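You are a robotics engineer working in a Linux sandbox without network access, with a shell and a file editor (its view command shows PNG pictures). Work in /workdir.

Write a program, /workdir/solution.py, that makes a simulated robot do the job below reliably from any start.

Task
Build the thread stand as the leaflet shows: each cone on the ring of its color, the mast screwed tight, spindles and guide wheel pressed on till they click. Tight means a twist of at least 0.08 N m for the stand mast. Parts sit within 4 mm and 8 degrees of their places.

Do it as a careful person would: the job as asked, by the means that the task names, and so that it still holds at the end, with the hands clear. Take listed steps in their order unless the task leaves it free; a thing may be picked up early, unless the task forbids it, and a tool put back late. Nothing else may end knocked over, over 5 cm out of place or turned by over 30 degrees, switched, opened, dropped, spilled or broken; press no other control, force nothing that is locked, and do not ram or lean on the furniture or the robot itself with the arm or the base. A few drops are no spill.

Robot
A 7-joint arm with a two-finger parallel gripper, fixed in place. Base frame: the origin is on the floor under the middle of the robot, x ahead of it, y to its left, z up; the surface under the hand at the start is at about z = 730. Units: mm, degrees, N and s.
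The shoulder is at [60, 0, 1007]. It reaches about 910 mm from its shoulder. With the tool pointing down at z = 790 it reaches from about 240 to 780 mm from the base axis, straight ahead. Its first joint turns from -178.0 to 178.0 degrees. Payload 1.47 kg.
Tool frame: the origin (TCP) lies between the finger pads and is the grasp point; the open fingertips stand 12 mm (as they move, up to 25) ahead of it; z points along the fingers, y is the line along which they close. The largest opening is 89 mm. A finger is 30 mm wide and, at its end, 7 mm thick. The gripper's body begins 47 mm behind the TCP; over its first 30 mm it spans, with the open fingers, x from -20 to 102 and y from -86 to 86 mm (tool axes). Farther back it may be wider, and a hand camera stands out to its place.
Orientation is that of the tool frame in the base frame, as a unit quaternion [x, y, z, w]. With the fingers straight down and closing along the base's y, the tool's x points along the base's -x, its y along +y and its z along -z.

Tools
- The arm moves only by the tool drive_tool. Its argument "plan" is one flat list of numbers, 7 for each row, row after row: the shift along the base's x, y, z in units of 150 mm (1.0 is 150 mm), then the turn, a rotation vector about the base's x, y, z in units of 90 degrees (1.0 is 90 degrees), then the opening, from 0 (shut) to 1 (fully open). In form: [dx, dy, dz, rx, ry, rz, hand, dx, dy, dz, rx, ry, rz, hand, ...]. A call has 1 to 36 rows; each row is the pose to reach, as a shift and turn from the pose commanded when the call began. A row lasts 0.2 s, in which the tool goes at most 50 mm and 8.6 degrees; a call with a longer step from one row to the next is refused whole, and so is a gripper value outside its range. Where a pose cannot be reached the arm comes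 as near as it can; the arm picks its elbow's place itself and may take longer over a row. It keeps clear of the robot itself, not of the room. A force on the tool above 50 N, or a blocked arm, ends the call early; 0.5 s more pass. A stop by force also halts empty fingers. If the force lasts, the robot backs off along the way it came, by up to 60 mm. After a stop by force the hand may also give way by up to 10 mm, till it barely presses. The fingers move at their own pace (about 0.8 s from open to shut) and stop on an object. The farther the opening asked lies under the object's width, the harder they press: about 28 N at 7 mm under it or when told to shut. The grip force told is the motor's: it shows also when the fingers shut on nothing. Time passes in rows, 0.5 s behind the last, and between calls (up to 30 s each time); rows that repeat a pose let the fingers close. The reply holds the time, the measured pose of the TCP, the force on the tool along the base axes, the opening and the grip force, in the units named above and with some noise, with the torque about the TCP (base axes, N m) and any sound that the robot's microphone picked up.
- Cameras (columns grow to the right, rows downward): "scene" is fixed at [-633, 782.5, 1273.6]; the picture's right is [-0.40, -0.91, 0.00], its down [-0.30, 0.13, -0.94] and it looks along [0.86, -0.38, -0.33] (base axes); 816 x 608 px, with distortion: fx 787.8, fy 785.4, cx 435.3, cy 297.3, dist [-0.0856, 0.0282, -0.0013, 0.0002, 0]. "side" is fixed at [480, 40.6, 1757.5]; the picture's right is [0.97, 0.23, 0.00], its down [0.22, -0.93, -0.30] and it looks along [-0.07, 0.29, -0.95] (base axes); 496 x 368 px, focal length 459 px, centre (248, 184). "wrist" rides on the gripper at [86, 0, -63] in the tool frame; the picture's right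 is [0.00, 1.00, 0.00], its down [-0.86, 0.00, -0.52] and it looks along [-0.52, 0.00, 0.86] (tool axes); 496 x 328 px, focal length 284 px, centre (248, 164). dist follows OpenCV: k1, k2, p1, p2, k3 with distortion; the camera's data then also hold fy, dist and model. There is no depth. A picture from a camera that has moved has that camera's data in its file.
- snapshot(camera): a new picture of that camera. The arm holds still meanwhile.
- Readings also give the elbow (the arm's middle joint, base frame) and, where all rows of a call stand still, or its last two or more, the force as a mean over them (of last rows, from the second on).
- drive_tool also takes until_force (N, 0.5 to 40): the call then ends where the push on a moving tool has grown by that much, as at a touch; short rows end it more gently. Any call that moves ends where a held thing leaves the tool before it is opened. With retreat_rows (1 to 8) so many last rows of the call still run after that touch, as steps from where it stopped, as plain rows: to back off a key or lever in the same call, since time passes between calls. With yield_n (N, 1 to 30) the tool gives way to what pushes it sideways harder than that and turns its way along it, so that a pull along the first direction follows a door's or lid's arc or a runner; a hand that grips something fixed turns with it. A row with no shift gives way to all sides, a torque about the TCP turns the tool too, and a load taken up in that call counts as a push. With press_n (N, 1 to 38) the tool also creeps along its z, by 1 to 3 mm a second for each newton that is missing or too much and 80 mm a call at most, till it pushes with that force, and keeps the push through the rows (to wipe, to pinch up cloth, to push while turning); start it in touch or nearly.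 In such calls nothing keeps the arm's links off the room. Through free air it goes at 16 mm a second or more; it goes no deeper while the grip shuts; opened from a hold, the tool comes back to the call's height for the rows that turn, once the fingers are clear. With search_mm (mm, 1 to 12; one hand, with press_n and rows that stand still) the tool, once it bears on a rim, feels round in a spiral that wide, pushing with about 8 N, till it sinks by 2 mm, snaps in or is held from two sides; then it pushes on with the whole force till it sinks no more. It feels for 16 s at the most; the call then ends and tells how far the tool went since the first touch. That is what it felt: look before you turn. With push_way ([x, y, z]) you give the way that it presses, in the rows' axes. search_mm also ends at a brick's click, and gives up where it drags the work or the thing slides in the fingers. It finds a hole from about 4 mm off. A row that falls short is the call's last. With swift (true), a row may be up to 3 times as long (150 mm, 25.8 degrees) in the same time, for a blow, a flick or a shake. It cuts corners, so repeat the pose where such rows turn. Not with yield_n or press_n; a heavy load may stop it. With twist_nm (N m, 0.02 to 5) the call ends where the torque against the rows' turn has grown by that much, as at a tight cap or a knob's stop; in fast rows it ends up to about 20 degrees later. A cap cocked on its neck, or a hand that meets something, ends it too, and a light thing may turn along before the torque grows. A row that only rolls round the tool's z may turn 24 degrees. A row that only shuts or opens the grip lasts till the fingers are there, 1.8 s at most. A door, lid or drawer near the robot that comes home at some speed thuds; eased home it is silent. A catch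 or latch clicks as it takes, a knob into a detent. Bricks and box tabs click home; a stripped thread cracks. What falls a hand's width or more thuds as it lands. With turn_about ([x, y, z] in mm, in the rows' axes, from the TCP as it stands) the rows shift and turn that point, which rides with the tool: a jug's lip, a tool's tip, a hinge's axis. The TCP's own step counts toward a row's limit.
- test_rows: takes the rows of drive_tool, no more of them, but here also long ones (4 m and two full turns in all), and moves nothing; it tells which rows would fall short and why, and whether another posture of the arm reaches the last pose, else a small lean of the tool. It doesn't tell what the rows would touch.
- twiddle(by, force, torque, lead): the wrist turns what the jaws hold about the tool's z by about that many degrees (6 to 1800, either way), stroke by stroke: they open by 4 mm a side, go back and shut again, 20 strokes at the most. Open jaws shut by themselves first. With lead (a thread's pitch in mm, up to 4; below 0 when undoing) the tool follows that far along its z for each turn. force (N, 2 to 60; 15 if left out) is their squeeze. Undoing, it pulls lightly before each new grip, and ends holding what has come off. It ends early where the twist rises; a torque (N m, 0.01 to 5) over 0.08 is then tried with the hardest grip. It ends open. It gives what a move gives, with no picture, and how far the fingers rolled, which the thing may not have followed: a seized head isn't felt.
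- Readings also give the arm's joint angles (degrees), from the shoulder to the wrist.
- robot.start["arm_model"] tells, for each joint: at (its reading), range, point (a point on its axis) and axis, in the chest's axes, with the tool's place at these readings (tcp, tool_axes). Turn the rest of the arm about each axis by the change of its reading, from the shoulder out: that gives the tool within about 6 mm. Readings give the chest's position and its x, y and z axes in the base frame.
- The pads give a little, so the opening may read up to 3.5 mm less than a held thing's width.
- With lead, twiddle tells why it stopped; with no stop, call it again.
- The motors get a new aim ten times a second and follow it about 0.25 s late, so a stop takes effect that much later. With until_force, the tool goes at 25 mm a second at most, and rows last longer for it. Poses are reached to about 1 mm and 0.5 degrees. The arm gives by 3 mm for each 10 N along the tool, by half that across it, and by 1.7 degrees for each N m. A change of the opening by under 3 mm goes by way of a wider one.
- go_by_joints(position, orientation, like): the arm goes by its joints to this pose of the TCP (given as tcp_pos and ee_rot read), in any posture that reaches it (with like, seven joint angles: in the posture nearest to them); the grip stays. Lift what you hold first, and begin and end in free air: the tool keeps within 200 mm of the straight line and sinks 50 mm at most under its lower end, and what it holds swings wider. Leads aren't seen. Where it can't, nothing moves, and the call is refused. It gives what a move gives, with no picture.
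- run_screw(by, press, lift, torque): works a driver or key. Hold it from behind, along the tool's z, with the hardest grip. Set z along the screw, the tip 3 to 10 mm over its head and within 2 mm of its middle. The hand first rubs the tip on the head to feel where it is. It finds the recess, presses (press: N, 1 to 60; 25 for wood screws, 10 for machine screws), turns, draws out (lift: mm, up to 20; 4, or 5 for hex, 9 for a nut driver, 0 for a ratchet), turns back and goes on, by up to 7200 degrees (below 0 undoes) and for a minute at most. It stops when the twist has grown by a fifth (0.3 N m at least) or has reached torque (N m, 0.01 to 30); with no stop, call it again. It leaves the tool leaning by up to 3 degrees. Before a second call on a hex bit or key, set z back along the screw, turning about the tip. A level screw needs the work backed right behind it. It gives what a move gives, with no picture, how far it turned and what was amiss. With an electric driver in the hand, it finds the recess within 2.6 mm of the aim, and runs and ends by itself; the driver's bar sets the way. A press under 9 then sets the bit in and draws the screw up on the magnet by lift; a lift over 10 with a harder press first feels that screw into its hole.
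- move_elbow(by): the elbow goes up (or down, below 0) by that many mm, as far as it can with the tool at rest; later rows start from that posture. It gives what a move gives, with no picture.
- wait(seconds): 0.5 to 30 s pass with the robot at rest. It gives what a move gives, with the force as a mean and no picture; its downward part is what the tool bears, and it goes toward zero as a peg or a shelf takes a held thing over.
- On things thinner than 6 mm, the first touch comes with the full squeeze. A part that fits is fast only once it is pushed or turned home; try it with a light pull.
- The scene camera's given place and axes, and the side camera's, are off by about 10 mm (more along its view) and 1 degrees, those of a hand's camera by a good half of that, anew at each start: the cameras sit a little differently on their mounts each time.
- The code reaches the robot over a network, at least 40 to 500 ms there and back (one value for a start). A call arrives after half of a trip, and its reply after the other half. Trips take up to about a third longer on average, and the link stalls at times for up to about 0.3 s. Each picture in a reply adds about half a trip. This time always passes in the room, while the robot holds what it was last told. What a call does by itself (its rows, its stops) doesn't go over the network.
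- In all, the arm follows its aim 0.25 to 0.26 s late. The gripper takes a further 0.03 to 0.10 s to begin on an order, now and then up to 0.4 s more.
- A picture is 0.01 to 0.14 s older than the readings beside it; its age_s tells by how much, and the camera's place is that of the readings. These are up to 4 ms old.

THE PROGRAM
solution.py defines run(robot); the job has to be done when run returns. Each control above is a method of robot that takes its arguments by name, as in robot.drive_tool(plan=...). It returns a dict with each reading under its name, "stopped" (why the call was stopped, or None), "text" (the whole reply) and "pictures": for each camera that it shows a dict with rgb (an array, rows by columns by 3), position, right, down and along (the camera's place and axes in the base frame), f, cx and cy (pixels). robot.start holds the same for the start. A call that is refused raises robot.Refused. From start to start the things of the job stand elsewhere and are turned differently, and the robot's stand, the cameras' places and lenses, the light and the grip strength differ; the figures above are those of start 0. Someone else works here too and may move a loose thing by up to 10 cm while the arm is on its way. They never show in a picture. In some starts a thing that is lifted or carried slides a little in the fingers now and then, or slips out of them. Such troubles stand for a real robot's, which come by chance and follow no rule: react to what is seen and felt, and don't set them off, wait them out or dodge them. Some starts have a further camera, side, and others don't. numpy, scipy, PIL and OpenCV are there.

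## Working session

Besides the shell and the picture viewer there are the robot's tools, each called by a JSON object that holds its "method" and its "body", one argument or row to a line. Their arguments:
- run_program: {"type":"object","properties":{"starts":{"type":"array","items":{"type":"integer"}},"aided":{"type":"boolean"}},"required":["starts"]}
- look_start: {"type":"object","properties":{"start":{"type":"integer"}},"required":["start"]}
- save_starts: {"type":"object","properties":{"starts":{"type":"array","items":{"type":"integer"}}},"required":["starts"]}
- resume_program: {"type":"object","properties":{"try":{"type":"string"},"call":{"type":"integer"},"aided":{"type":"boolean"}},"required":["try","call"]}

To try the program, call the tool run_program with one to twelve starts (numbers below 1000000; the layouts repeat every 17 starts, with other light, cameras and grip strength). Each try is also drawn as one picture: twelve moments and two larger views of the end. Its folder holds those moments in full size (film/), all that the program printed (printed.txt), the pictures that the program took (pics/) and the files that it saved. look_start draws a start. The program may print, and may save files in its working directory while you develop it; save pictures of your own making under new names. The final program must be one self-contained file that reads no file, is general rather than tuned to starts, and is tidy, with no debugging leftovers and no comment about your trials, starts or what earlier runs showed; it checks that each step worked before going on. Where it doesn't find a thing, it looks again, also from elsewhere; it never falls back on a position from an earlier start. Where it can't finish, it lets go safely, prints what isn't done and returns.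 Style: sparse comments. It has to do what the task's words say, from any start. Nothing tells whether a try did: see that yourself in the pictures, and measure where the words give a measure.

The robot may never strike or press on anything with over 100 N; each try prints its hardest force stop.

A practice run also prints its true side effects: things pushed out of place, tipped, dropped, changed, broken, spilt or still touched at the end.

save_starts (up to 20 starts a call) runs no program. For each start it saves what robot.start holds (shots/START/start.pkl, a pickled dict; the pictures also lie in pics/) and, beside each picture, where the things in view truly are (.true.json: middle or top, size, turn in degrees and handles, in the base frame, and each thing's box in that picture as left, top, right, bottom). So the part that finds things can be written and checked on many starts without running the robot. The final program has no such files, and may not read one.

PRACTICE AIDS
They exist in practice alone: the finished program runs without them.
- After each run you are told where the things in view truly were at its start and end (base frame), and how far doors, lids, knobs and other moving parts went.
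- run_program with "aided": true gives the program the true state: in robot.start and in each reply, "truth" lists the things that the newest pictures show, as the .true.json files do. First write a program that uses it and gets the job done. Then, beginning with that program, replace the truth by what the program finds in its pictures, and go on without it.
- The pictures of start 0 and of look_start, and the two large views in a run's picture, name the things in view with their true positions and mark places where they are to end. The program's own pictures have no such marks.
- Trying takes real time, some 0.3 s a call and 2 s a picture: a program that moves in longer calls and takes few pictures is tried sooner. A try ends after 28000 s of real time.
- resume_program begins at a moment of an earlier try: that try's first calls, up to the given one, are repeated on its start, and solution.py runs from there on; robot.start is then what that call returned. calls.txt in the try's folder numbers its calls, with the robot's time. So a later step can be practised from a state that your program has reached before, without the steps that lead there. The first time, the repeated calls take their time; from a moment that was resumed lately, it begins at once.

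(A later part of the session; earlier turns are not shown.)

```bash
cd /workdir && cat src/e_plans.py
```

```text
DOWN = np.diag([-1.0, 1, -1])
POLE_PLACE, POLE_RADIUS, FOREARM_RADIUS, BACKBOARD = (-105.0, 204.0), 40.0, 60.0, 405.0
Hold = collections.namedtuple("Hold", "cost pose width")
Grasp = collections.namedtuple("Grasp", "cost tool width opening")


def from_pole(points):
    return np.hypot(points[..., 0] - POLE_PLACE[0], points[..., 1] - POLE_PLACE[1]) - POLE_RADIUS


def forearm(joint_points):
    wrist, elbow = joint_points[:, 4:5], joint_points[:, 3:4]
    return wrist + np.array([[0], [0.2], [0.4]]) * (elbow - wrist)


class Room:
    """The room beside each point, for whatever comes to it straight from above."""

    CELL, SPAN = 2.0, np.array([700, 500])
    LEVELS = np.r_[-11:39:2, 39:320:5]

    def __init__(self, bench, things, ceiling=-99):
        self.bench = bench
        x, y = np.meshgrid(*(np.arange(-span, span + 1, self.CELL) for span in self.SPAN))
        cells = bench.board.at(np.dstack([x, y, np.zeros_like(x)]))
        along, behind, _ = np.moveaxis((cells - bench.leaflet.p) @ frame(Z, bench.leaflet.R[:, 0]), -1, 0)
        slope = np.radians(LEAFLET_SLOPE)
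        card = np.minimum(behind * np.tan(slope), LEAFLET_LENGTH * np.sin(slope))
        heights = np.maximum(np.where((abs(along) < LEAFLET_HALF + 4) & (behind > -4), card, -99), ceiling)
        heights[y > BACKBOARD] = 300
        for thing in things:
            points = bench.board.local(thing.points)
            np.maximum.at(heights, self._cells(points), points[:, 2] + BALL)
        self.sides = np.empty((len(self.LEVELS), *heights.shape), np.uint8)
        for sides, level in zip(self.sides, self.LEVELS):
            cells_apart = cv2.distanceTransform((heights < level).astype(np.uint8), cv2.DIST_L2, 5)
            sides[:] = np.minimum(cells_apart, 127) * self.CELL + 0.5

    def _cells(self, points):
        index = np.round((np.clip(points[..., :2], -self.SPAN, self.SPAN) + self.SPAN) / self.CELL).astype(int)
        return index[..., 1], index[..., 0]

    def clearance(self, points, radii, under=2.0, pole=True):
        """The least room beside each row of balls, with so much kept free under them."""
        local = self.bench.board.local(points)
        layers = np.maximum(np.searchsorted(self.LEVELS, local[..., 2] - radii - under, "right") - 1, 0)
        sides = self.sides[(layers, *self._cells(local))] - BALL
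        if pole:
            sides = np.minimum(sides, from_pole(points))
        over_floor = points[..., 2] - radii - self.bench.floor(points, under)
        return np.where(over_floor.min(axis=-1) > 0.6 * under, (sides - radii).min(axis=-1), -BALL)

    def crowding(self, tools, gap, under=2.0):
        """What the lack of room costs for the hand at each pose; infinite where it doesn't fit."""
        balls = hand_balls(round(gap))
        clear = self.clearance(tools.at(balls[:, :3]), balls[:, 3], under)
        return np.where(clear > 1.5, np.maximum(14 / np.maximum(clear, 1.5) - 1, 0), np.inf)

    def arm_clearance(self, joint_points):
        """The room beside the forearm; the robot itself steers it past its own pole."""
        return self.clearance(forearm(joint_points), FOREARM_RADIUS, under=10, pole=False)


@functools.lru_cache(maxsize=None)
def holds(shape, fine):
    """The ways a part can lie between the fingers, as its pose in the tool's frame, the best first."""
    found, heights = [], np.linspace(0, shape.height, 200)
    depths, asides = ((14, 8, 5, 3, 1.5), (0, 6, -6, 11, -11)) if fine else ((14, 8, 3), (0, 10, -10))
    for lean, (rank, grip), depth, aside in itertools.product(
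            range(-150, 151, 5 if fine else 15), enumerate(shape.grips), depths, asides):
        R = turn(Y * lean) @ DOWN
        axis = np.outer(heights - grip, R[:, 2]) + [aside, 0, -depth]
        width = 2 * shape.radius_at(heights[(abs(axis[:, 0]) < 15) & (axis[:, 2] < 0) & (axis[:, 2] > -40)]).max()
        pose = Pose([aside, 0, fingertip(width) - depth] - R[:, 2] * grip, R)
        found.append(Hold(abs(lean) / 15 + 1.5 * (lean != 0) + 0.5 * rank + 3 / depth + abs(aside) / 7, pose, width))
    return sorted(found, key=lambda hold: hold.cost)


def spins(pose, step):
    return pose @ Pose(R=turn(np.outer(np.arange(0, 360, step), Z)))


def opening_for(width, spare=18):
    return min(width + spare, FULL_OPENING)


def cheapest(costs, choices):
    index = int(np.argmin(costs))
    return float(costs[index]), choices[index]


class Planner:
    """Chooses where the hand goes to look, grip, seat and set down, and its way there."""

    def __init__(self, arm, bench):
        self.arm, self.bench = arm, bench
        self.ceiling, self._rooms = MAST.height + 10, {}

    def room(self, *without):
        things = self.bench.others(*without)
        key = np.concatenate([[self.ceiling], self.bench.leaflet.p] + [thing.pose.p for thing in things]).tobytes()
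        if key not in self._rooms:
            self._rooms = {**dict(list(self._rooms.items())[-1:]), key: Room(self.bench, things, self.ceiling)}
        return self._rooms[key]

    def may_fit(self, tools, gap):
        """A quick test that rules out poses in which the hand is in the floor or far out of reach."""
        corners = tools.at(hand_corners(round(gap)))
        return (corners[..., 2] > self.bench.floor(corners)).all(axis=1) & self.arm.chain.may_reach(tools)

    def strain(self, tools, room, costs, lift=0.0):
        """Adds what the arm's posture costs; infinite where a pose, or one so much above it, is out of reach."""
        costs, open_ones = np.array(costs, float), np.flatnonzero(np.isfinite(costs))
        if len(open_ones):
            tools = tools[open_ones]
            joints, points, reached = self.arm.chain.solve(tools)
            beside_pole = from_pole(forearm(points)).min(axis=1) - FOREARM_RADIUS
            reached &= (room.arm_clearance(points) > 10) & (beside_pole > 0)
            if lift and reached.any():
                _, points, reached_above = self.arm.chain.solve(tools.shifted(Z * lift))
                reached &= reached_above & (room.arm_clearance(points) > 10)
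            awkward = ramp(abs(joints[:, 6]), 120, 165) + 2 * ramp(abs(joints[:, 5]), 25, 0) + ramp(joints[:, 3], 55, 38)
            awkward += 3 * ramp(beside_pole, 50, 0)
            travel = np.abs(joints - self.arm.joints).max(axis=1) / 150
            costs[open_ones] += np.where(reached, angle(tools.axis, -Z) / 40 + awkward + travel, np.inf)
        return costs

    def viewpoint(self, point, distance, mount, carried, yaw=None):
        """A pose from which the hand camera shows the point from about that distance."""
        outward = unit((point - self.arm.chain.shoulder) * [1, 1, 0])
        tools, costs = [], []
        for tilt, spin, extra in itertools.product(range(0, 51, 10), range(-150, 151, 30), (0, 50, 100, 170)):
            R = turn(np.cross(outward, Z) * tilt) @ turn(Z * (bearing(outward) + 180 + spin)) @ DOWN
            ray = R @ mount.R @ unit(np.array([0, -0.2, 1]))
            tools.append(Pose(point - ray * (distance + extra) - R @ mount.p, R))
            costs.append(angle(ray, -Z) / 20 + extra / 25 + (0 if yaw is None else abs(spin - yaw) / 15))
        tools, room, balls = Pose.batch(tools), self.room(*carried), self.moving_balls(carried)
        clear = room.clearance(tools.at(balls[:, :3]), balls[:, 3], under=20)
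        return cheapest(self.strain(tools, room, np.where(clear > 20, costs, np.inf)), tools)

    def grasp(self, thing, purposes, barred=(), without=(), fine=False):
        """The best grasp for the first purpose that can be served; a purpose gives a cost for a hold."""
        around, whole = self.room(thing, *without), self.room(*without)
        turns, under = spins(Pose(thing.pose.p, frame(thing.pose.axis, Z)), 15), 1.0 if fine else 2.0

        @functools.lru_cache(maxsize=None)
        def best_with(hold):
            tools = turns @ hold.pose.inverse()
            tools = tools[self.may_fit(tools, hold.width)]
            costs = around.crowding(tools, hold.width, under)
            tools, costs = tools[np.isfinite(costs)], costs[np.isfinite(costs)]
            if not len(tools):
                return None
            costs[[any(same_pose(tool, other, 6, 8) for other in barred) for tool in tools]] = np.inf
            openings = [opening_for(hold.width, spare) for spare in (18, 10)]
            open_costs = np.array([around.crowding(tools, gap, under) + 0.3 * whole.crowding(tools, gap, under) + extra
                                   for gap, extra in zip(openings, (0, 0.6))])
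            costs = self.strain(tools, around, (costs + open_costs.min(axis=0)) / 2, lift=40)
            index = costs.argmin()
            return Grasp(hold.cost + costs[index], tools[index], hold.width, openings[open_costs[:, index].argmin()])

        for purpose in purposes:
            least, best, failures = np.inf, None, collections.Counter()
            for hold in holds(thing.shape, fine):
                lean = round(hold.pose.axis[0], 3), round(hold.pose.axis[2], 3)
                if hold.cost + 2 < least and failures[lean] < 6 and (grasp := best_with(hold)) and grasp.cost < least:
                    cost = grasp.cost + purpose(hold)
                    failures[lean] += np.isinf(cost)
                    if cost < least:
                        least, best = cost, grasp._replace(cost=cost)
            if best:
                return best
        return None

    def hover(self, grasp):
        """A pose short of the grasp from which the camera shows the part well."""
        tools = Pose.batch([grasp.tool.shifted(Z * up - grasp.tool.axis * back)
                            for back, up in ((75, 0), (65, 25), (50, 55), (25, 85), (0, 110))])
        room = self.room()
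        return cheapest(self.strain(tools, room, room.crowding(tools, grasp.opening, 12) + range(len(tools))), tools)

    def seating(self, thing, held, width, seat):
        """The cost of seating a part so held, its turn about its post, and how far over its home it is let go."""
        room, period = self.room(thing), thing.shape.period
        tools = spins(self.bench.base @ seat.home, period) @ held.inverse()
        costs = self.strain(tools, room, np.zeros(len(tools)), lift=seat.entry + 45)
        best = np.inf, 0, 0
        for drop in range(0, seat.drop + 1, 3):
            usable = np.flatnonzero(costs + drop / 40 < best[0])
            if len(usable):
                lifted = tools[usable].shifted(Z * drop)
                crowding = room.crowding(lifted, width) + room.crowding(lifted, opening_for(width, 14))
                cost, index = cheapest(costs[usable] + crowding / 2 + drop / 40, usable)
                best = min(best, (cost, index * period, drop))
        return best

    def free_spots(self, thing):
        """Roomy places on the board, within easy reach and away from where the thing was."""
        room, reach = self.room(thing), BOARD_HALF - max(thing.shape.radius + 12, 40)
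        local = grid(BOARD_HALF[0], 15)
        spots = self.bench.board.at(local[(np.abs(local[:, :2]) < reach).all(axis=1)])
        spots = spots[self.bench.floor(spots, thing.shape.size / 2 + 8) < self.bench.board.p[2] + 1]
        free = room.clearance(spots[:, None] + Z * 5, 0.0)
        merit = np.minimum(free, 90) - np.maximum(abs(np.linalg.norm(spots[:, :2], axis=1) - 550) - 80, 0) / 2
        chosen = []
        for index in np.argsort(-merit):
            if len(chosen) < 6 and free[index] > thing.shape.radius + 10 and all(
                    norm(spots[index] - spot) > 50 for spot in chosen):
                chosen.append(spots[index])
        return chosen

    def setting_down(self, thing, held, width, upright, highest=6):
        """The cost of setting a held part down on the board, upright or lying with its top toward the robot."""
        shape, room = thing.shape, self.room(thing)
        leans = [lean for lean in shape.leans if 80 < lean < 100]
        if shape is SPINDLE if upright else not leans:
            return np.inf, None
        poses, costs = [], []
        for (rank, spot), yaw in itertools.product(enumerate(self.free_spots(thing)), range(0, 360, 15)):
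            for lean in [0] if upright else [leans[0], -leans[0]]:
                poses.append(resting(shape, leaning(lean, yaw), spot, spot[2]))
                costs.append(rank / 4 + (0 if upright else angle(poses[-1].axis, -spot * [1, 1, 0]) / 25))
        if not poses:
            return np.inf, None
        poses, costs = Pose.batch(poses), np.array(costs)
        costs[room.clearance(poses.shifted(Z * 2).at(shape.balls[::3, :3]), BALL) < 8] = np.inf
        for drop in range(0, highest + 1, 3):
            tools = poses.shifted(Z * drop) @ held.inverse()
            usable = np.isfinite(costs) & self.may_fit(tools, width)
            if usable.any():
                crowding = room.crowding(tools[usable], width) + room.crowding(tools[usable], opening_for(width))
                cost, tool = cheapest(self.strain(tools[usable], room, costs[usable] + crowding / 2, 40), tools[usable])
                if np.isfinite(cost):
                    return cost + drop, tool
        return np.inf, None

    def moving_balls(self, carried):
        balls = [hand_balls(round(max(self.arm.gap, self.arm.opening)))]
        balls += [np.c_[thing.held.at(thing.shape.balls[::2, :3]), thing.shape.balls[::2, 3]] for thing in carried]
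        return np.vstack(balls)

    def route(self, goal, carried):
        """Poses that rise, swing by the joints and come straight down on the goal, and the room that they leave."""
        chain, room, balls = self.arm.chain, self.room(*carried), self.moving_balls(carried)
        rises, legs = np.arange(0, 301, 20), []
        for end in (self.arm.aim, goal):
            joints, points, reached = chain.solve(Pose.batch([end.shifted(Z * rise) for rise in rises]))
            reached &= room.arm_clearance(points) > 5
            count = len(rises) if reached[1:].all() else reached[1:].argmin() + 1
            legs.append((joints[:count], (end.at(balls[:, :3])[:, 2] - balls[:, 3]).min() + rises[:count]))
        legs[0][0][:, 6] = self.arm.joints[6] + wrap(legs[0][0][:, 6] - self.arm.joints[6])
        lowest = max(lows[0] for _, lows in legs)
        if norm((goal.p - self.arm.aim.p)[:2]) > 90:
            lowest = max(lowest, self.bench.board.p[2] + CONES["blue"].height + 20)
        best = -np.inf, None
        for arch, level in itertools.product((0, 7, 16), lowest + np.arange(0, 241, 24)):
            up, down = (min(np.searchsorted(lows, level - 0.1), len(lows) - 1) for _, lows in legs)
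            tools, points = self._swing(legs[0][0][up], legs[1][0][down], arch)
            clear = min(room.clearance(tools.at(balls[:, :3]), balls[:, 3], under=12).min(),
                        room.arm_clearance(points).min())
            if clear > best[0]:
                start, end = self.arm.aim.shifted(Z * rises[up]), goal.shifted(Z * rises[down])
                rows = (straight(self.arm.aim, start) + [start]) * bool(up) + list(tools)[3:-1:3]
                best = clear, rows + [end] + ([end] + straight(end, goal)) * bool(down) + [goal]
            if clear > 18:
                break
        return best

    def _swing(self, first, last, arch):
        """Poses a third of a row apart between two postures, with the arm raised by the arch midway."""
        def postures(shares):
            raised = arch * np.sin(np.pi * shares) ** 0.7
            return first + np.outer(shares, last - first) + np.outer(raised, [0, -1, 0, 0, 0, 1, 0])

        shares = np.linspace(0, 0.9999, 60)
        tools = self.arm.chain.forward(postures(shares))[0]
        turns = Rotation.from_matrix(tools.R[1:] @ tools.R[:-1].transpose(0, 2, 1)).magnitude()
        steps = np.maximum(np.linalg.norm(np.diff(tools.p, axis=0), axis=1) / 43, np.degrees(turns) / 7.5)
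        rows = np.r_[0, np.cumsum(steps + 1e-6)]
        shares = np.interp(np.linspace(0, rows[-1], 3 * int(rows[-1]) + 4), rows, shares)
        return self.arm.chain.forward(postures(shares))[::2]
```

```bash
cd /workdir && cat src/f_job.py
```

```text
# entry: how far over its home a part meets its post. drop: how far over its home it may be let go.
Seat = collections.namedtuple("Seat", "shape home entry drop tolerance")


def seats():
    """Each part's place on the base, in the leaflet's order."""
    stations = [STATIONS[colour] for colour in ("blue", "green", "gold")]
    cones = [CONES[colour] for colour in ("blue", "green", "gold")]
    top, on_pad, on_cone = SPINDLE.height - SPINDLE_PIN, PAD.height, PAD.height + cones[0].height
    return ([Seat(SPINDLE, Pose(at - Z * SPINDLE_PIN), SPINDLE_PIN, 0, 0.5) for at in stations]
            + [Seat(PAD, Pose(at), top, 90, 1.0) for at in stations]
            + [Seat(HOLDER, Pose(at + Z * on_pad), top - on_pad, 75, 0.6) for at in stations]
            + [Seat(cone, Pose(at + Z * on_pad), top - on_pad, 24, 1.2) for cone, at in zip(cones, stations)]
            + [Seat(RETAINER, Pose(at + Z * on_cone), top - on_cone, 6, 0.6) for at in stations]
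            + [Seat(MAST, Pose(Z * 4), 13, 0, 0.6), Seat(WHEEL, Pose(Z * 181.7), 13, 0, 0.6)])


SEATS = seats()
COUNTS = collections.Counter(seat.shape for seat in SEATS)
SEARCH_ORDER = (*CONES.values(), HOLDER, PAD, MAST, SPINDLE, WHEEL, RETAINER)
SURVEY = ((-90, -130), (-290, -130), (-290, 60), (-290, 230), (-90, 150), (100, 150), (310, 130), (310, -130), (100, -130))
# Where to try when a part bears on its post's end: across the fingers, and along their line.
NUDGES = ((0, 0), (0, 0), (1.5, 0), (-1.5, 0), (0, 1.5), (0, -1.5), (3, 0), (-3, 0), (1.8, 1.8), (-1.8, -1.8),
          (1.8, -1.8), (-1.8, 1.8), (4.5, 0), (-4.5, 0))
# Each push's force, and how far the part must have sunk for the next push to follow.
CLICK_PUSHES, SLIDE_PUSHES = ((8, 2), (12, 7), (16, 7), (22, 7)), ((5, 1), (8, 1.5), (9, 1.5), (10, 3), (10, 5), (10, 7))
SHOWN, TIGHT = 0.3, 0.15


class Setback(Exception):
    """A step went wrong and has to be begun afresh."""


class Slip(Setback):
    """The part has left the fingers."""


class Unfinished(Exception):
    """The job can't go on."""


def between_fingers(shape, held):
    """The held pose with the part's axis midway between the fingers, where they put it."""
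    axis = held.axis * [1, 0, 1]
    return Pose(held.p * [1, 0, 1], frame(axis, held.R[:, 0] if shape is WHEEL else np.cross(Y, axis)))


class Worker:
    """Moves the hand about the bench, and keeps what is known of the bench up to date."""

    def __init__(self, robot):
        self.robot, self.arm = robot, Arm(robot)
        hand = Pose(self.arm.tool.p, self.arm.chain.tool.R)
        self.mount = self.stated_mount = hand.inverse() @ camera_pose(robot.start["pictures"]["wrist"])
        self.bench = self.planner = None
        self.white, self.carried = 1.0, []
        self.watching = self.base_moved = False
        self.leeway = 1.3

    def travel(self, goal):
        for attempt in range(2):
            if attempt or abs(self.arm.joints[2]) > 45:
                self.rise_to(self.bench.board.p[2] + MAST.height + 70)
                self.arm.unwind()
            clear, poses = self.planner.route(goal, self.carried)
            if clear < 3:
                raise Setback("there is no clear way for the hand")
            if self.arm.can_follow(poses):
                arrived = self.arm.follow(poses)
                self.check_grip()
                if arrived:
                    return
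                if "force" in (self.arm.stopped or ""):
                    raise Setback("the hand met something on its way")
        raise Setback("the arm can't get there")

    def rise(self, by, step=30.0):
        self.arm.move(self.arm.aim.shifted(Z * by), step)
        self.check_grip()

    def rise_to(self, height):
        balls = self.planner.moving_balls(self.carried)
        lowest = (self.arm.aim.at(balls[:, :3])[:, 2] - balls[:, 3]).min()
        if lowest < height:
            self.rise(height - lowest)

    def check_grip(self):
        for thing in self.carried:
            thing.pose = self.arm.tool @ thing.held
            if self.arm.gap < 0.6 * thing.width:
                self.carried, thing.lost, thing.views = [], True, []
                self.arm.set_opening(opening_for(thing.width))
                raise Slip(f"the {thing.shape.name} slipped out of the fingers")

    def picture(self):
        picture = self.robot.snapshot(camera="wrist")["pictures"]["wrist"]
        hand = Pose(self.arm.tool.p, camera_pose(picture).R @ self.stated_mount.R.T)
        view = View(picture, hand @ self.mount, self.white, hand, self.arm.gap)
        if self.watching:
            self.watch(view)
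        return view

    def look(self, point, distance, yaw=None):
        if not self.carried:
            self.arm.opening = 0
        cost, pose = self.planner.viewpoint(point, distance, self.mount, self.carried, yaw)
        if not np.isfinite(cost):
            raise Setback("the camera can't get to see there")
        self.travel(pose)
        return self.picture()

    def watch(self, view):
        """Notes where a picture shows that the base or a loose thing is no longer where it was."""
        bench = self.bench
        for thing in bench.loose():
            others = bench.others(thing)
            if (thing not in self.carried and not thing.stayed and not thing.perched
                    and in_sight(thing.shape, thing.pose, view, others, 400) > 0.75):
                thing.lost = scan(thing.shape, thing.pose, grid(3, 1.5), [view], others).max() < 0.2
        if in_sight(BASE, bench.base, view, bench.others(), 330) > 0.3:
            base = fit(BASE, bench.base, [view], bench.others(), slack=(1, 1, 0.01, 0.01, 0.01, 0.7))
            in_place = same_pose(base, bench.base, self.leeway, self.leeway)
            self.base_moved |= not in_place or match(BASE, base, [view], bench.others()) < SHOWN / self.leeway

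    def set_bench(self, base, ceiling):
        self.bench = Bench(base)
        self.planner = Planner(self.arm, self.bench)
        self.planner.ceiling = ceiling

    def find_base(self):
        """Looks where the first pictures suggest, then all round, till the rings show."""
        height, ahead = TABLE_HEIGHT + BOARD_HEIGHT + BASE_HEIGHT, np.array([400, 100])
        guesses = [find_rings(View(picture, camera_pose(picture)), height, ahead, 600)
                   for picture in self.robot.start["pictures"].values()]
        guesses = [pose for score, pose in sorted(guesses, key=lambda pair: -pair[0]) if score > 0.15]
        guesses += [Pose(heading(way) * 550 + Z * height, turn(Z * way)) for way in (0, 35, 70, -35, -70)]
        for guess in guesses:
            self.set_bench(guess, ceiling=265)
            with contextlib.suppress(Setback):
                view = self.look(guess.p, 420)
                score, base = find_rings(view, height, guess.p, 330)
                if score > 0.55:
                    white = np.median(sample(view.rgb, view.project(base.at(circle(0, 70, 3, 60)[0]))[None])[0], axis=0)
                    self.white = white / white.mean()
                    return self.set_bench(base, ceiling=MAST.height + 10)
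        raise Unfinished("the base wasn't found")

    def calibrate(self, views):
        """Finds the hand camera's true mount, and with it the base, from views of the rings."""
        self.mount, base, miss = calibrate(views, self.mount, self.bench.base, self.bench.others())
        if miss > 0.6:
            raise Setback("the views of the base don't agree")
        self.bench.move_base(base)

    def get_bearings(self):
        bench = self.bench
        rings = [self.look(bench.base.p, 310, yaw) for yaw in (0, 120, -120)]
        found = [find_rings(view, bench.base.p[2], bench.base.p, 150)[1] for view in rings]
        bench.base = Pose(np.mean([base.p for base in found], axis=0), found[0].R)
        self.calibrate(rings)
        self.set_bench(bench.base, self.planner.ceiling)
        views = rings + self.survey()
        self.calibrate(views)
        self.bench.locate_fixtures(views)
        if not self.identify(SEARCH_ORDER, views):
            views += self.survey(90)
            self.identify(SEARCH_ORDER, views, fallen=True)
        self.planner.ceiling = -99
        self.calibrate(views + [self.look(self.bench.base.p, 170, yaw) for yaw in (-90, 90)])
        self.watching = True

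    def survey(self, yaw=None):
        views = []
        for place in SURVEY:
            with contextlib.suppress(Setback):
                views.append(self.look(self.bench.board.at([*place, 0]), 360, yaw))
        return views

    def identify(self, shapes, views, centre=None, fallen=False):
        """Adds the missing things of those shapes that the views show; True if none is missing then."""
        bench, complete = self.bench, True
        centre, reach = (bench.board.p, 520) if centre is None else (centre, 200)
        for shape in shapes:
            missing = COUNTS[shape] - sum(thing.shape is shape for thing in bench.others())
            if missing:
                found = bench.search(shape, missing, views, centre, reach, fallen)[:missing]
                found = [thing for thing in found if thing.score > shape.sure]
                bench.things += found
                bench.locate_rack()
                complete &= len(found) == missing
        return complete

    def relocate_base(self):
        bench = self.bench
        views = [self.look(bench.base.p, 290, yaw) for yaw in (60, -60)]
        guesses = [bench.base] + [find_rings(view, bench.base.p[2], bench.base.p, 180)[1] for view in views]
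        found = []
        for guess in guesses:
            for spans in ((12, 6), (4, 2, 2)):
                bench.move_base(guess)
                guess = fit(BASE, guess, views, bench.others(), slack=(9, 9, 0.01, 0.01, 0.01, 9), spans=spans)
            found.append((match(BASE, guess, views, bench.others()), guess))
        score, base = max(found, key=lambda pair: pair[0])
        stayed = same_pose(base, guesses[0], 0.6, 0.6)
        self.leeway *= 1.4 if stayed else 1
        bench.move_base(base if score > SHOWN and not stayed else guesses[0])
        self.base_moved = score <= SHOWN
        if self.base_moved:
            raise Setback("the base doesn't show where it was")

    def catch_up(self, needed):
        """Looks for whatever has moved: near where it was, and for a needed shape then all over the table."""
        bench = self.bench
        if self.base_moved:
            self.relocate_base()
        for thing in [thing for thing in bench.things if thing.lost]:
            place = np.r_[thing.middle[:2], bench.board.p[2]]
            views = [self.look(place, 330, yaw) for yaw in (60, -60)]
            bench.things.remove(thing)
            if self.identify([thing.shape], views, place) or self.identify([thing.shape], views, place, fallen=True):
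                bench.things[-1].stayed = norm(bench.things[-1].middle - thing.middle) < 5
        for yaw in (None, 90, -90):
            if not bench.loose(needed):
                self.identify([needed], self.survey(yaw), fallen=True)
        if not bench.loose(needed):
            raise Unfinished(f"the {needed.name} wasn't found")

    def inspect(self, thing):
        """Fits a thing afresh to a picture from close by."""
        bench, shape, view = self.bench, thing.shape, self.picture()
        alone, joint = (bench.examine(shape, thing.middle, views, bench.others(thing))
                        for views in ([view], [view] + thing.views))
        thing.lost = match(shape, joint.pose, [view], bench.others(thing)) < max(shape.sure, alone.score - 0.15)
        if thing.lost:
            raise Setback(f"the {shape.name} isn't where it was")
        thing.pose = alone.pose if max(alone.pose.tilt, joint.pose.tilt) < 1 else joint.pose
        thing.views = joint.views

    def measure(self, thing):
        """Finds how the part lies in the fingers now; it is likelier to have slid down than up or aside."""
        view, shape = self.picture(), thing.shape
        hand, grip = view.hand, Z * (fingertip(view.gap) - 7)
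        shifts = np.vstack([grid(13.5, 1.5)[:, [0, 2, 1]] + Y * side for side in (-1.2, 0, 1.2)]) @ hand.R.T
        doubts = np.linalg.norm(shifts[:, :2], axis=1) / 60 + abs(shifts[:, 2]) / np.where(shifts[:, 2] > 0, 60, 200)
        trials = []
        for pitch in np.arange(-40, 41, 2 if shape.size > 60 else 5):
            pose = hand @ thing.held.turned(Y * pitch, grip)
            scores = scan(shape, pose, shifts, [view]) - doubts
            best = scores.argmax()
            trials.append((scores[best] - abs(pitch) / 500, pose.shifted(shifts[best]), 0.04 + doubts[best] / 2))
        guesses = [(hand @ thing.held, 0), max(trials, key=lambda trial: trial[0])[1:]]
        if shape in (HOLDER, RETAINER):
            guesses.append((reversed_end_for_end(shape, hand @ thing.held), 0.1))
        poses = [fit(shape, pose, [view], slack=(0.5, 1.5, 0.6, 0.4, 4, 15), axes=hand.R, about=hand.at(grip))
                 for pose, _ in guesses]
        scores = [match(shape, pose, [view]) - doubt for pose, (_, doubt) in zip(poses, guesses)]
        if max(scores) > 0.2:
            held = hand.inverse() @ poses[np.argmax(scores)]
            thing.held = Pose(held.p, between_fingers(shape, held).R)


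class Builder(Worker):
    """Fetches the parts and seats them."""

    def __init__(self, robot):
        super().__init__(robot)
        self.done, self.barred = 0, []

    def build(self):
        self.find_base()
        self.persist(self.get_bearings, 3)
        for seat in SEATS:
            self.barred = []
            self.persist(functools.partial(self.install, seat), 12)
            self.done += 1

    def persist(self, step, attempts):
        """Repeats a step till it doesn't give False."""
        reason = "the part kept coming to rest short of its place"
        for _ in range(attempts):
            try:
                if step() is not False:
                    return
            except (Setback, self.robot.Refused) as trouble:
                reason = str(trouble)
                print(f"Trying again: {reason}.")
                with contextlib.suppress(Setback, self.robot.Refused):
                    if self.arm.aim.p[2] < self.bench.base.p[2] + 300:
                        self.rise(60, step=15)
        raise Unfinished(reason)

    def install(self, seat):
        """One go at a part: True if it is home then. The go may also just stand it up or clear its way."""
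        thing = self.carried[0] if self.carried else self.fetch(seat)
        try:
            if thing.shape is not seat.shape or not self.deliver(thing, seat):
                self.set_down(thing)
        except Slip as slip:
            print(f"Trying again: {slip}.")
            self.rise(70)
        near = norm((thing.pose.p - self.bench.base.at(seat.home.p))[:2]) < 30
        return bool(thing.shape is seat.shape and near and self.confirm(thing, seat))

    def grasp_for(self, thing, seat, without=(), fine=False):
        """A grasp to seat the thing from, else one to stand it up from, else one to lay it down better."""
        planner = self.planner
        purposes = [lambda hold: planner.setting_down(thing, hold.pose, hold.width, True)[0],
                    lambda hold: planner.setting_down(thing, hold.pose, hold.width, False)[0]]
        if thing.shape is seat.shape:
            purposes.insert(0, lambda hold: planner.seating(thing, hold.pose, hold.width, seat)[0])
        return planner.grasp(thing, purposes, self.barred, without, fine)

    def choose(self, seat):
        """The part to fetch and its grasp; where none can be gripped, a loose thing that is in the way."""
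        bench = self.bench
        things = sorted(bench.loose(seat.shape), key=lambda thing: (
            not thing.perched, not bench.on_base(thing), thing.pose.tilt // 10, -self.elbow_room(thing)))
        for fine in (False, True):
            for thing in things:
                if grasp := self.grasp_for(thing, seat, fine=fine):
                    return thing, grasp
            for thing in things:
                near = [other for other in bench.loose() if other.shape not in (SPINDLE, seat.shape)
                        and other.distance(thing.middle) < 200]
                if near and self.grasp_for(thing, seat, near, fine):
                    for other in sorted(near, key=lambda other: other.distance(thing.middle)):
                        if grasp := self.grasp_for(other, seat, fine=fine):
                            return other, grasp
        for thing in things:
            thing.lost = not thing.perched
        raise Setback(f"the hand can't get at the {seat.shape.name}")

    def elbow_room(self, thing):
        return min(other.distance(thing.middle) for other in self.bench.others(thing))

    def fetch(self, seat):
        self.catch_up(seat.shape)
        thing, grasp = self.choose(seat)
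        if not thing.perched:
            self.arm.opening = grasp.opening
            cost, hover = self.planner.hover(grasp)
            if np.isfinite(cost):
                self.travel(hover)
            else:
                self.look(thing.middle, 200)
            self.inspect(thing)
            if self.base_moved or any(other.lost for other in self.bench.things):
                raise Setback("something nearby has moved")
            if not (grasp := self.grasp_for(thing, seat) or self.grasp_for(thing, seat, fine=True)):
                raise Setback(f"the {thing.shape.name} can't be gripped as it lies")
        self.pick(thing, grasp)
        return thing

    def pick(self, thing, grasp):
        arm = self.arm
        arm.opening = grasp.opening
        tips = grasp.tool.at(hand_balls(round(grasp.opening))[:, :3])[:, 2].min()
        self.barred.append(grasp.tool)
        self.travel(grasp.tool.shifted(Z * max(25, thing.points[:, 2].max() - tips + 14)))
        if not arm.lower(grasp.tool) and arm.tool.p[2] > grasp.tool.p[2] + 2:
            thing.lost = True
            raise Setback(f"the fingers met something over the {thing.shape.name}")
        arm.align(grasp.tool, Z * fingertip(grasp.width), 1.0, 0.8)
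        arm.set_opening(0)
        if abs(arm.gap - grasp.width) > 3.5:
            arm.set_opening(grasp.opening)
            thing.lost = True
            raise Setback(f"the fingers didn't close on the {thing.shape.name} as they should")
        self.barred.pop()
        thing.held = between_fingers(thing.shape, arm.tool.inverse() @ thing.pose)
        thing.width, thing.views, thing.perched, thing.stayed = arm.gap, [], False, False
        self.carried = [thing]
        self.rise(30, step=8)

    def release(self, rise):
        (thing,), self.carried = self.carried, []
        thing.pose = self.arm.tool @ thing.held
        self.arm.set_opening(opening_for(thing.width, 14))
        self.rise(rise)

    def set_down(self, thing):
        for highest, upright in itertools.product((9, 30), (True, False)):
            cost, tool = self.planner.setting_down(thing, thing.held, thing.width, upright, highest)
            if np.isfinite(cost):
                break
        else:
            raise Unfinished(f"there is no place to set the {thing.shape.name} down")
        place, held = tool @ thing.held, thing.held
        self.travel(tool.shifted(Z * 35))
        self.measure(thing)
        if not same_pose(held, thing.held, 5, 8):
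            raise Setback(f"the {thing.shape.name} has shifted in the fingers")
        if thing.shape.size > 40:
            tool = place @ thing.held.inverse()
        self.arm.move(tool.shifted(Z * 20))
        self.arm.lower(tool.shifted(Z * 2))
        self.arm.press(2, rows=6)
        self.check_grip()
        self.release(70)

    def deliver(self, thing, seat):
        """Carries the part to its seat and leaves it there; False if it can't be seated from this hold."""
        for _ in range(4):
            cost, spin, drop = self.planner.seating(thing, thing.held, thing.width, seat)
            if not np.isfinite(cost):
                return False
            home, held = seat.home @ Pose(R=turn(Z * spin)), thing.held
            self.travel(self.tool_over(thing, home, seat.entry + 22))
            self.measure(thing)
            if self.base_moved:
                self.relocate_base()
            elif same_pose(held, thing.held, 5, 5):
                break
        self.enter(thing, seat, home)
        if thing.shape is MAST:
            self.screw(thing, home)
        elif not thing.fastened:
            self.arm.lower(self.arm.aim.shifted(Z * (max(drop, 2) - self.height_over(thing, home))))
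            if thing.shape in CONES.values():
                self.arm.align(self.tool_over(thing, home, max(drop, 2)), thing.held.p, 0.8)
            if drop == 0:
                self.arm.press(5, rows=5)
        self.check_grip()
        self.release(max(50, seat.entry + 15 - drop))
        return True

    def tool_over(self, thing, home, height):
        return (self.bench.base @ home).shifted(Z * height) @ thing.held.inverse()

    def height_over(self, thing, home):
        return (self.arm.tool @ thing.held).p[2] - self.bench.base.at(home.p)[2]

    def enter(self, thing, seat, home):
        """Gets the part onto its post or into its hole, trying round about if it bears on the rim."""
        arm = self.arm
        for across, along in NUDGES:
            line = arm.aim.R[:, 1]
            goal = self.tool_over(thing, home, seat.entry + 4).shifted(line * along + unit(np.cross(line, Z)) * across)
            if arm.move(goal, step=6, until_force=4):
                arm.align(goal, thing.held.p, seat.tolerance)
            entered = self.push(thing, seat, home)
            self.check_grip()
            if entered:
                return
            sunk = seat.entry - self.height_over(thing, home)
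            if sunk < -1.5:
                thing.held = thing.held.shifted(thing.held.axis * sunk)
            self.rise(max(sunk, 0) + 22, step=5)
            self.measure(thing)
            if self.base_moved:
                break
        raise Setback(f"the {thing.shape.name} didn't go onto its place")

    def push(self, thing, seat, home):
        """Presses on as long as the part seems to be going in; True once it slides freely, or has clicked."""
        clicks = thing.shape in (SPINDLE, WHEEL)
        for step, (force, least) in enumerate(CLICK_PUSHES if clicks else SLIDE_PUSHES):
            self.check_grip()
            thing.fastened |= self.arm.press(force, rows=5 if step else 10, give_way=step > 0) and clicks
            sunk = seat.entry - self.height_over(thing, home)
            if thing.fastened and step if clicks else sunk > min(10, seat.entry - 8):
                return True
            if sunk < least:
                break
        return thing.fastened

    def screw(self, thing, home):
        """Screws the mast tight if it lies along the tool's axis; else it is left standing, to be gripped anew."""
        arm = self.arm
        if angle(thing.held.axis, -Z) > 2.5 or abs(thing.held.at(Z * MAST.grips[0])[0]) > 2:
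            return
        start = self.height_over(thing, home)
        for _ in range(4):
            arm.twiddle(1440, TIGHT)
            if arm.stopped:
                break
        thing.fastened = "torque" in (arm.stopped or "") and start - self.height_over(thing, home) > 3
        if not thing.fastened:
            arm.twiddle(-1800, 2 * TIGHT)

    def confirm(self, thing, seat):
        """Looks whether the part is home. If it is on its post short of that, it is perched, else lost."""
        bench, shape, views = self.bench, thing.shape, []
        thing.perched, thing.lost, lifts = True, False, np.outer(np.arange(-2, seat.entry + 4, 0.5), Z)
        for yaw in (None, 60, -60):
            thing.pose = home = bench.base @ seat.home
            views.append(self.picture() if yaw is None else self.look(home.at(shape.middle), 220, yaw))
            if self.base_moved:
                self.relocate_base()
                views, home = views[-1:], bench.base @ seat.home
            scores = scan(shape, home, lifts, views, bench.others(thing)) - lifts[:, 2].clip(0, 8) / 200
            pose = home.shifted(lifts[scores.argmax()])
            if len(views) > 1:
                pose = fit(shape, pose, views, bench.others(thing), slack=(2, 2, 4, 1, 1, 15), spans=(3, 2))
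            thing.pose, thing.lost = pose, match(shape, pose, views, bench.others(thing)) < SHOWN
            if not thing.lost and pose.p[2] < home.p[2] + 3 and (thing.fastened or shape not in (SPINDLE, MAST, WHEEL)):
                thing.home, thing.perched = seat.home, False
                return True
        if thing.fastened and shape is MAST:
            raise Unfinished("the mast is tight, but doesn't show at its height")
        thing.fastened = False
        return False

    def withdraw(self):
        """Sets down what is still held, and takes the hand clear of everything."""
        if self.bench is None:
            return
        with contextlib.suppress(Setback, Unfinished, self.robot.Refused):
            for thing in self.carried:
                self.set_down(thing)
        with contextlib.suppress(Setback, self.robot.Refused):
            if self.carried:
                self.arm.lower(self.arm.aim.shifted(Z * (TABLE_HEIGHT - self.carried[0].points[:, 2].min())))
                self.release(60)
            self.rise_to(self.bench.base.p[2] + 280)


def run(robot):
    builder = Builder(robot)
    try:
        builder.build()
    except Unfinished as reason:
        left = ", ".join(seat.shape.name for seat in SEATS[builder.done:])
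        print(f"Not finished: {reason}. Still to be fitted: {left}.")
    builder.withdraw()
```

```bash
cd /workdir && cat tmp/ed.py tmp/mk.py tmp/tail.py tmp/rp.py tmp/t27.py tmp/tr.sh; ls tmp runs | head -120; nproc
```

```text
def sub(p,a,b,n=1):
    s=open(p).read();assert s.count(a)>=1,(p,a[:50]);open(p,'w').write(s.replace(a,b) if n==0 else s.replace(a,b,n))
def between(p,a,b,new):
    s=open(p).read();i=s.index(a);j=s.index(b,i);open(p,'w').write(s[:i]+new+s[j:])
A,B,C,D,E,F=['/workdir/src/'+x for x in('a_geometry.py','b_arm.py','c_pictures.py','d_bench.py','e_plans.py','f_job.py')]
import sys;sys.path.insert(0,'/workdir/tmp');import head
s=head.source()
if 'dev' in sys.argv: s+='\n_DROP = (%s)\n'%(sys.argv[2] if len(sys.argv)>2 else '0, []')+open('/workdir/tmp/tail.py').read()
open('/workdir/solution.py','w').write(s)


# ---- development tail
import pickle as _pk, traceback as _tb, time as _time
_log = open('trace.txt', 'w')
_clock = [0.0, 0, 0]
def _say(*a):
    _log.write('%6.1f #%d ' % (_clock[0], _clock[1]) + ' '.join(str(x) for x in a) + '\n'); _log.flush()
def _f(p):
    return '[%.1f %.1f %.1f] tilt %.1f@%d' % (*p.p, p.tilt, bearing(p.axis))
def _h(p):
    return '[%.1f %.1f %.1f] lean %.1f' % (*p.p, np.degrees(np.arctan2(p.axis[0], -p.axis[2])))
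_B, _dropped, _rng, _chosen = [], set(), None, None
def _drops(start):
    global _rng, _chosen
    if _chosen is None:
        _rng = np.random.default_rng(int(start['pictures']['wrist']['rgb'].sum()))
        _chosen = {i for i in _DROP[1] if _rng.random() < _DROP[0]}
    return _chosen
class _Proxy:
    def __init__(s, r): s.r, s.start, s.Refused = r, r.start, r.Refused
    def __getattr__(s, name):
        def call(**k):
            who = '<'.join([f.name for f in _tb.extract_stack() if f.name not in ('call', 'inner', '<listcomp>', '<genexpr>')][::-1][:4])
            if name == 'drive_tool' and who.startswith('follow<travel<deliver') and _B and _B[0].carried and _B[0].done not in _dropped:
                _dropped.add(_B[0].done)
                if _B[0].done in _drops(s.start):
                    rows = np.reshape(k['plan'], (-1, 7)); cut = int(_rng.integers(1, len(rows) + 1)); rows = rows[:cut].copy()
                    hand = rows[0, 6]; rows[max(cut - 2, 0):, 6] = min(1, (_B[0].carried[0].width + 30) / 89)
                    rows = np.vstack([rows, rows[-1:], rows[-1:]])[:36]
                    s.r.drive_tool(plan=rows.ravel().tolist()); _clock[1] += 1
                    out = dict(s.r.drive_tool(plan=[0] * 6 + [hand] + [0] * 6 + [hand])); out['stopped'] = 'the held thing left the tool'
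                    _clock[1] += 1
                    _say('DROPPED', _B[0].carried[0].shape.name, 'row', cut, 'of', len(k['plan']) // 7, out['tcp_pos'], out['finger_gap'])
                    return out
            try: out = getattr(s.r, name)(**k)
            except s.Refused as e:
                _say('  REFUSED', name, e); raise
            _clock[1] += 1; _clock[0] = out.get('clock', _clock[0]) or _clock[0]
            if name == 'snapshot': _clock[2] += 1; _say('  pic', _clock[2], who)
            elif name == 'test_rows':
                if 'would fall short' in out: _say('  TEST', out.get('text', '')[:400])
            else:
                heard = [l for l in out['text'].split('\n') if 'heard' in l or 'reach' in l]
                _say('  ', name[:5], len(k.get('plan', [])) // 7, {a: b for a, b in k.items() if a not in ('plan', 'push_way', 'position', 'orientation', 'like')} or '', who, out['tcp_pos'], 'F', out['contact_force'], 'gap', out['finger_gap'], 'J3 %d J7 %d' % (out['joint angles'][2], out['joint angles'][6]), out['stopped'] or '', heard or '')
            return out
        return call
def _hook(cls, name, after, before=None):
    old = getattr(cls, name)
    def inner(s, *a, **k):
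        t = _time.process_time()
        if before: before(s, *a, **k)
        try: out = old(s, *a, **k)
        except (Setback, Unfinished) as e:
            _say('!!', name, type(e).__name__, e); raise
        after(s, out, *a, **k)
        return out
    setattr(cls, name, inner)
def _things(s):
    _say('base', _f(s.bench.base), 'yaw %.1f' % bearing(s.bench.base.R[:, 0]), 'board', _f(s.bench.board), 'yaw %.1f' % bearing(s.bench.board.R[:, 0]), 'leaflet', _f(s.bench.leaflet))
    for t in s.bench.things: _say('   thing', t.shape.name, _f(t.pose), 'mid', t.middle.round(1), 'score %.2f' % t.score)
def _state(s, seat):
    _B[:] = [s]
    b = s.bench
    _say('==== install', s.done, seat.shape.name)
_hook(Worker, 'get_bearings', lambda s, o: _things(s))
_hook(Worker, 'calibrate', lambda s, o, v: _say('calibrated', (s.stated_mount.inverse() @ s.mount).p.round(1), turn_between(s.stated_mount.R, s.mount.R).round(2), 'base', _f(s.bench.base), 'yaw %.1f' % bearing(s.bench.base.R[:, 0])))
_hook(Worker, 'inspect', lambda s, o, t: _say('inspected', t.shape.name, _f(t.pose), 'mid', t.middle.round(1)))
_hook(Worker, 'measure', lambda s, o, t: _say('measured', _h(t.held)), lambda s, t: _say('held    ', _h(t.held)))
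_hook(Worker, 'relocate_base', lambda s, o: _say('RELOCATED base', _f(s.bench.base), 'yaw %.1f' % bearing(s.bench.base.R[:, 0])))
_hook(Worker, 'catch_up', lambda s, o, n: None, lambda s, n: [_say('LOST', t.shape.name, _f(t.pose)) for t in s.bench.things if t.lost])
_hook(Worker, 'identify', lambda s, o, sh, *a, **k: _say('identify', [x.name for x in sh], k, o, [(t.shape.name, _f(t.pose), round(t.score, 2)) for t in s.bench.things[-1:]]))
_hook(Builder, 'install', lambda s, o, seat: _say('installed', o), _state)
_hook(Builder, 'pick', lambda s, o, t, g: _say('picked', t.shape.name, 'cost %.1f width %.1f gap %.1f tool tilt %d' % (g.cost, g.width, t.width, angle(g.tool.axis, -Z)), _h(t.held)))
_hook(Builder, 'set_down', lambda s, o, t: _say('SET DOWN', t.shape.name, _f(t.pose)))
_hook(Builder, 'confirm', lambda s, o, t, seat: _say('confirm', o, 'lift %.1f' % (t.pose.p[2] - s.bench.base.at(seat.home.p)[2]), 'lost', t.lost))
_hook(Planner, 'seating', lambda s, o, *a: None)
_ev = {'list': []}
def _pp(p): return None if p is None else (p.p, p.R)
def _event(kind):
    def before(s, thing=None, *a, **k):
        b = s.bench
        _ev.update(stated=_pp(s.stated_mount), mount=_pp(s.mount), white=s.white)
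        _ev['list'].append(dict(kind=kind, call=_clock[1], pic=_clock[2], base=_pp(b.base), board=_pp(b.board), rack=_pp(b.rack), leaflet=_pp(b.leaflet), done=s.done,
            joints=s.arm.joints, aim=_pp(s.arm.aim), index=b.things.index(thing) if thing in b.things else None,
            things=[dict(name=t.shape.name, pose=_pp(t.pose), held=_pp(t.held), home=_pp(t.home), lost=t.lost, perched=t.perched, fastened=t.fastened, width=t.width, views=[v.n for v in t.views]) for t in b.things]))
        _pk.dump(_ev, open('events.pkl', 'wb'))
    return before
for _c, _n in ((Worker, 'inspect'), (Worker, 'measure'), (Worker, 'catch_up'), (Builder, 'confirm'), (Builder, 'choose'), (Builder, 'pick'), (Builder, 'set_down'), (Builder, 'withdraw')):
    _hook(_c, _n, lambda *a, **k: None, _event(_n))
_old_init = View.__init__
def _init(s, *a, **k):
    _old_init(s, *a, **k); s.n = _clock[2]
View.__init__ = _init
_run = run
def run(robot):
    t = _time.process_time()
    try: _run(_Proxy(robot))
    except Exception:
        _say(_tb.format_exc()); print('EXCEPTION', _tb.format_exc()[-600:])
    _say('cpu', _time.process_time() - t)
import sys;sys.path.insert(0,'/workdir/tmp')
import head,json,glob,re,cv2,numpy as np,pickle,os
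np.set_printoptions(precision=1,suppress=True,linewidth=200)
S=head.load();Z=S.Z;Pose=S.Pose;SH={s.name:s for s in S.SEARCH_ORDER}
def pic(f):
    d=json.load(open(f.replace('.png','.json')));d['rgb']=cv2.imread(f)[...,::-1].copy()
    for a,b in(('f','fx'),('f','focal')):
        if a not in d and b in d: d[a]=d[b]
    return d
class Run:
    def __init__(s,name):
        s.dir='/workdir/runs/'+name;s.files=sorted(glob.glob(s.dir+'/pics/*_wrist.png'),key=lambda f:int(os.path.basename(f).split('_')[0]))
        s.trace=open(s.dir+'/trace.txt').read().split('\n');s.gap={};gap=89;s.tcp={};last=None
        for l in s.trace:
            if m:=re.search(r' gap ([\d.]+) J3',l): gap=float(m.group(1))
            if m:=re.search(r'\[([-\d.]+), ([-\d.]+), ([-\d.]+)\] F',l): last=np.array(m.groups(),float)
            if m:=re.search(r'  pic (\d+) ',l): s.gap[int(m.group(1))]=gap;s.tcp[int(m.group(1))]=last
        s.ev=pickle.load(open(s.dir+'/events.pkl','rb')) if os.path.exists(s.dir+'/events.pkl') else None
        if s.ev: s.stated=Pose(*s.ev['stated']);s.mount=Pose(*s.ev['mount']);s.white=s.ev['white'];return
        st=pickle.load(open('/workdir/shots/%d/start.pkl'%(int(name.split('start')[1])%17),'rb'))
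        s.stated=Pose(st['tcp_pos'],S.Chain(st).tool.R).inverse()@S.camera_pose(st['pictures']['wrist'])
        l=[l for l in s.trace if 'calibrated' in l][-1];a,b=[np.array(x.split(),float) for x in re.findall(r'\[([^\]]*)\]',l)[:2]]
        s.mount=Pose(s.stated.at(a),S.turn(b)@s.stated.R);s.white=1.
    def view(s,n,mount=None):
        p=pic(s.files[n]);hand=Pose(s.tcp[n],S.camera_pose(p).R@s.stated.R.T);v=S.View(p,hand@(mount or s.mount),s.white,hand,s.gap.get(n,89));v.n=n;return v
def draw(view,items,scale=2,crop=None):
    im=cv2.resize(np.clip(view.rgb,0,255).astype(np.uint8),None,fx=scale,fy=scale,interpolation=cv2.INTER_CUBIC)[...,::-1].copy()
    for shape,pose,col in items:
        for q in view.project(shape.outline(pose,view.camera.p)[0]): cv2.circle(im,tuple(np.round(((q+.5)*scale-.5)*16).astype(int)),16,col,-1,cv2.LINE_AA,4)
    if crop is not None:
        c=((view.project(crop[0])+.5)*scale).astype(int);r=crop[1]*scale;im=cv2.copyMakeBorder(im,r,r,r,r,cv2.BORDER_CONSTANT);c=c.clip(0,np.array(im.shape[1::-1])-2*r);im=im[c[1]:c[1]+2*r,c[0]:c[0]+2*r]
    return im
def held(x,z,lean): return Pose([x,0,z],S.frame(np.array([np.sin(np.radians(lean)),0,-np.cos(np.radians(lean))])))

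def bench(r,e):
    P=lambda x:None if x is None else Pose(*x)
    b=S.Bench(P(e['base']));b.board,b.rack,b.leaflet=P(e['board']),P(e['rack']),P(e['leaflet'])
    for t in e['things']:
        th=S.Thing(SH[t['name']],P(t['pose']));th.held,th.home,th.lost,th.perched,th.fastened,th.width,th.vn=P(t['held']),P(t['home']),t['lost'],t['perched'],t['fastened'],t['width'],t['views'];b.things.append(th)
    return b
def builder(r,e):
    import types
    b=S.Builder.__new__(S.Builder);st=pickle.load(open('/workdir/shots/0/start.pkl','rb'))
    b.arm=S.Arm(types.SimpleNamespace(start={**st,'stopped':None,'text':''}));b.arm.joints=e['joints'];b.arm.aim=b.arm.tool=Pose(*e['aim']);b.barred=[];b.carried=[];b.base_moved=b.watching=False;b.done=e['done'];b.mount=r.mount
    b.bench=bench(r,e);b.planner=S.Planner(b.arm,b.bench);b.planner.ceiling=-99;return b
# replay near searches of lost things
from rp import *
import time
ims=[]
for name in sys.argv[1:]:
    name,*only=name.split(':')
    r=Run(name);E=r.ev['list'];pics=[(int(m.group(1)),int(m.group(2)),l) for l in r.trace if (m:=re.search(r'#(\d+) +pic (\d+) ',l))]
    for k,e in enumerate(E):
        if e['kind']=='catch_up' and any(t['lost'] for t in e['things']) and (not only or str(e['call']) in only[0].split(',')):
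            b=builder(r,e);bench=b.bench
            t=[t for t in bench.things if t.lost][0];bench.things.remove(t)
            ns=[]
            for c,n,l in pics:
                if n>e['pic']:
                    if 'look<' in l and 'survey' not in l and len(ns)<3 and 'fetch' not in l.split('look<')[1][:5]: ns.append(n)
                    else: break
            if not ns: continue
            V=[r.view(n) for n in ns];place=np.r_[t.middle[:2],bench.board.p[2]]
            old=bench.examine
            def ex(shape,place,views,others,g=()):
                th=old(shape,place,views,others,g)
                if '-v' in os.environ.get('V',''): print('      examine',place,'->',th.middle,'%.0f@%.0f'%(th.pose.tilt,S.bearing(th.pose.axis)),'%.2f'%th.score,th.overlaps(others))
                return th
            bench.examine=ex
            t0=time.process_time();F=bench.search(t.shape,1,V,place,200,True)
            print(name,e['call'],t.shape.name,ns,[(th.middle,'%.0f@%.0f %.2f'%(th.pose.tilt,S.bearing(th.pose.axis),th.score)) for th in F[:2]],'%.0fs'%(time.process_time()-t0),flush=True)
            if F:
                im=draw(V[0],[(t.shape,F[0].pose,(0,255,0))],2,(F[0].middle,80));cv2.putText(im,f'{name[-2:]}:{e["call"]} {F[0].score:.2f}',(4,16),0,.55,(0,0,255),2);ims.append(im)
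while len(ims)%5: ims.append(ims[0]*0)
cv2.imwrite('o.jpg',np.vstack([np.hstack(ims[i:i+5]) for i in range(0,len(ims),5)]))
#!/bin/bash
# tr.sh run [from-regex to-regex] : trace without the moves
grep -v '^ *[0-9.]* #[0-9]*    *\(drive\|pic\)' /workdir/runs/$1/trace.txt | grep -v '!! install\| held  ' | sed 's/np.float64//g; s/  */ /g' | cut -c1-${W:-170}
runs:
002_start0
003_start1
004_start1
005_start1
006_start1
007_start1
008_start1
009_start3
009_start5
009_start8
010_start0
010_start1
010_start10
010_start11
010_start12
010_start13
010_start14
010_start2
010_start4
010_start6
010_start7
010_start9
011_start0
011_start1
011_start4
011_start5
012_start1
012_start13
012_start3
012_start5
013_start20
013_start22
013_start25
013_start30
014_start22
015_start22
017_start34
017_start35
017_start36
017_start38
017_start40
017_start41
018_start40
018_start43
018_start44
018_start45

tmp:
_built.py
all_scene0.jpg
all_scene1.jpg
all_side0.jpg
all_side1.jpg
all_wrist0.jpg
all_wrist1.jpg
cal.pkl
cal0.py
cal1.py
crop.py
data.py
ed.py
geo.py
head.py
layouts.pkl
leaf.py
leaf2.py
leaf3.py
load.txt
m.jpg
m.png
m2.jpg
mk.py
mklay.py
mock.py
mont.py
mosaic.py
o.jpg
o1.txt
o2.txt
rp.py
sh.py
solution_013.py
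src_018
st.py
survey_x.py
t1.py
t10.py
t11.py
t12.py
t13.py
t14.py
t15.py
t16.py
t17.py
t18.py
t19.py
t2.py
t20.py
t21.py
t22.py
t23.py
t24.py
t25.py
t26.py
t27.py
t3.py
t4.py
t5.py
t6.py
t7.py
t8.py
t9.py
t_cal.py
t_crop.py
t_dbg.py
t_det.py
t_false.py
t_hand.py
t_plan.py
2
```

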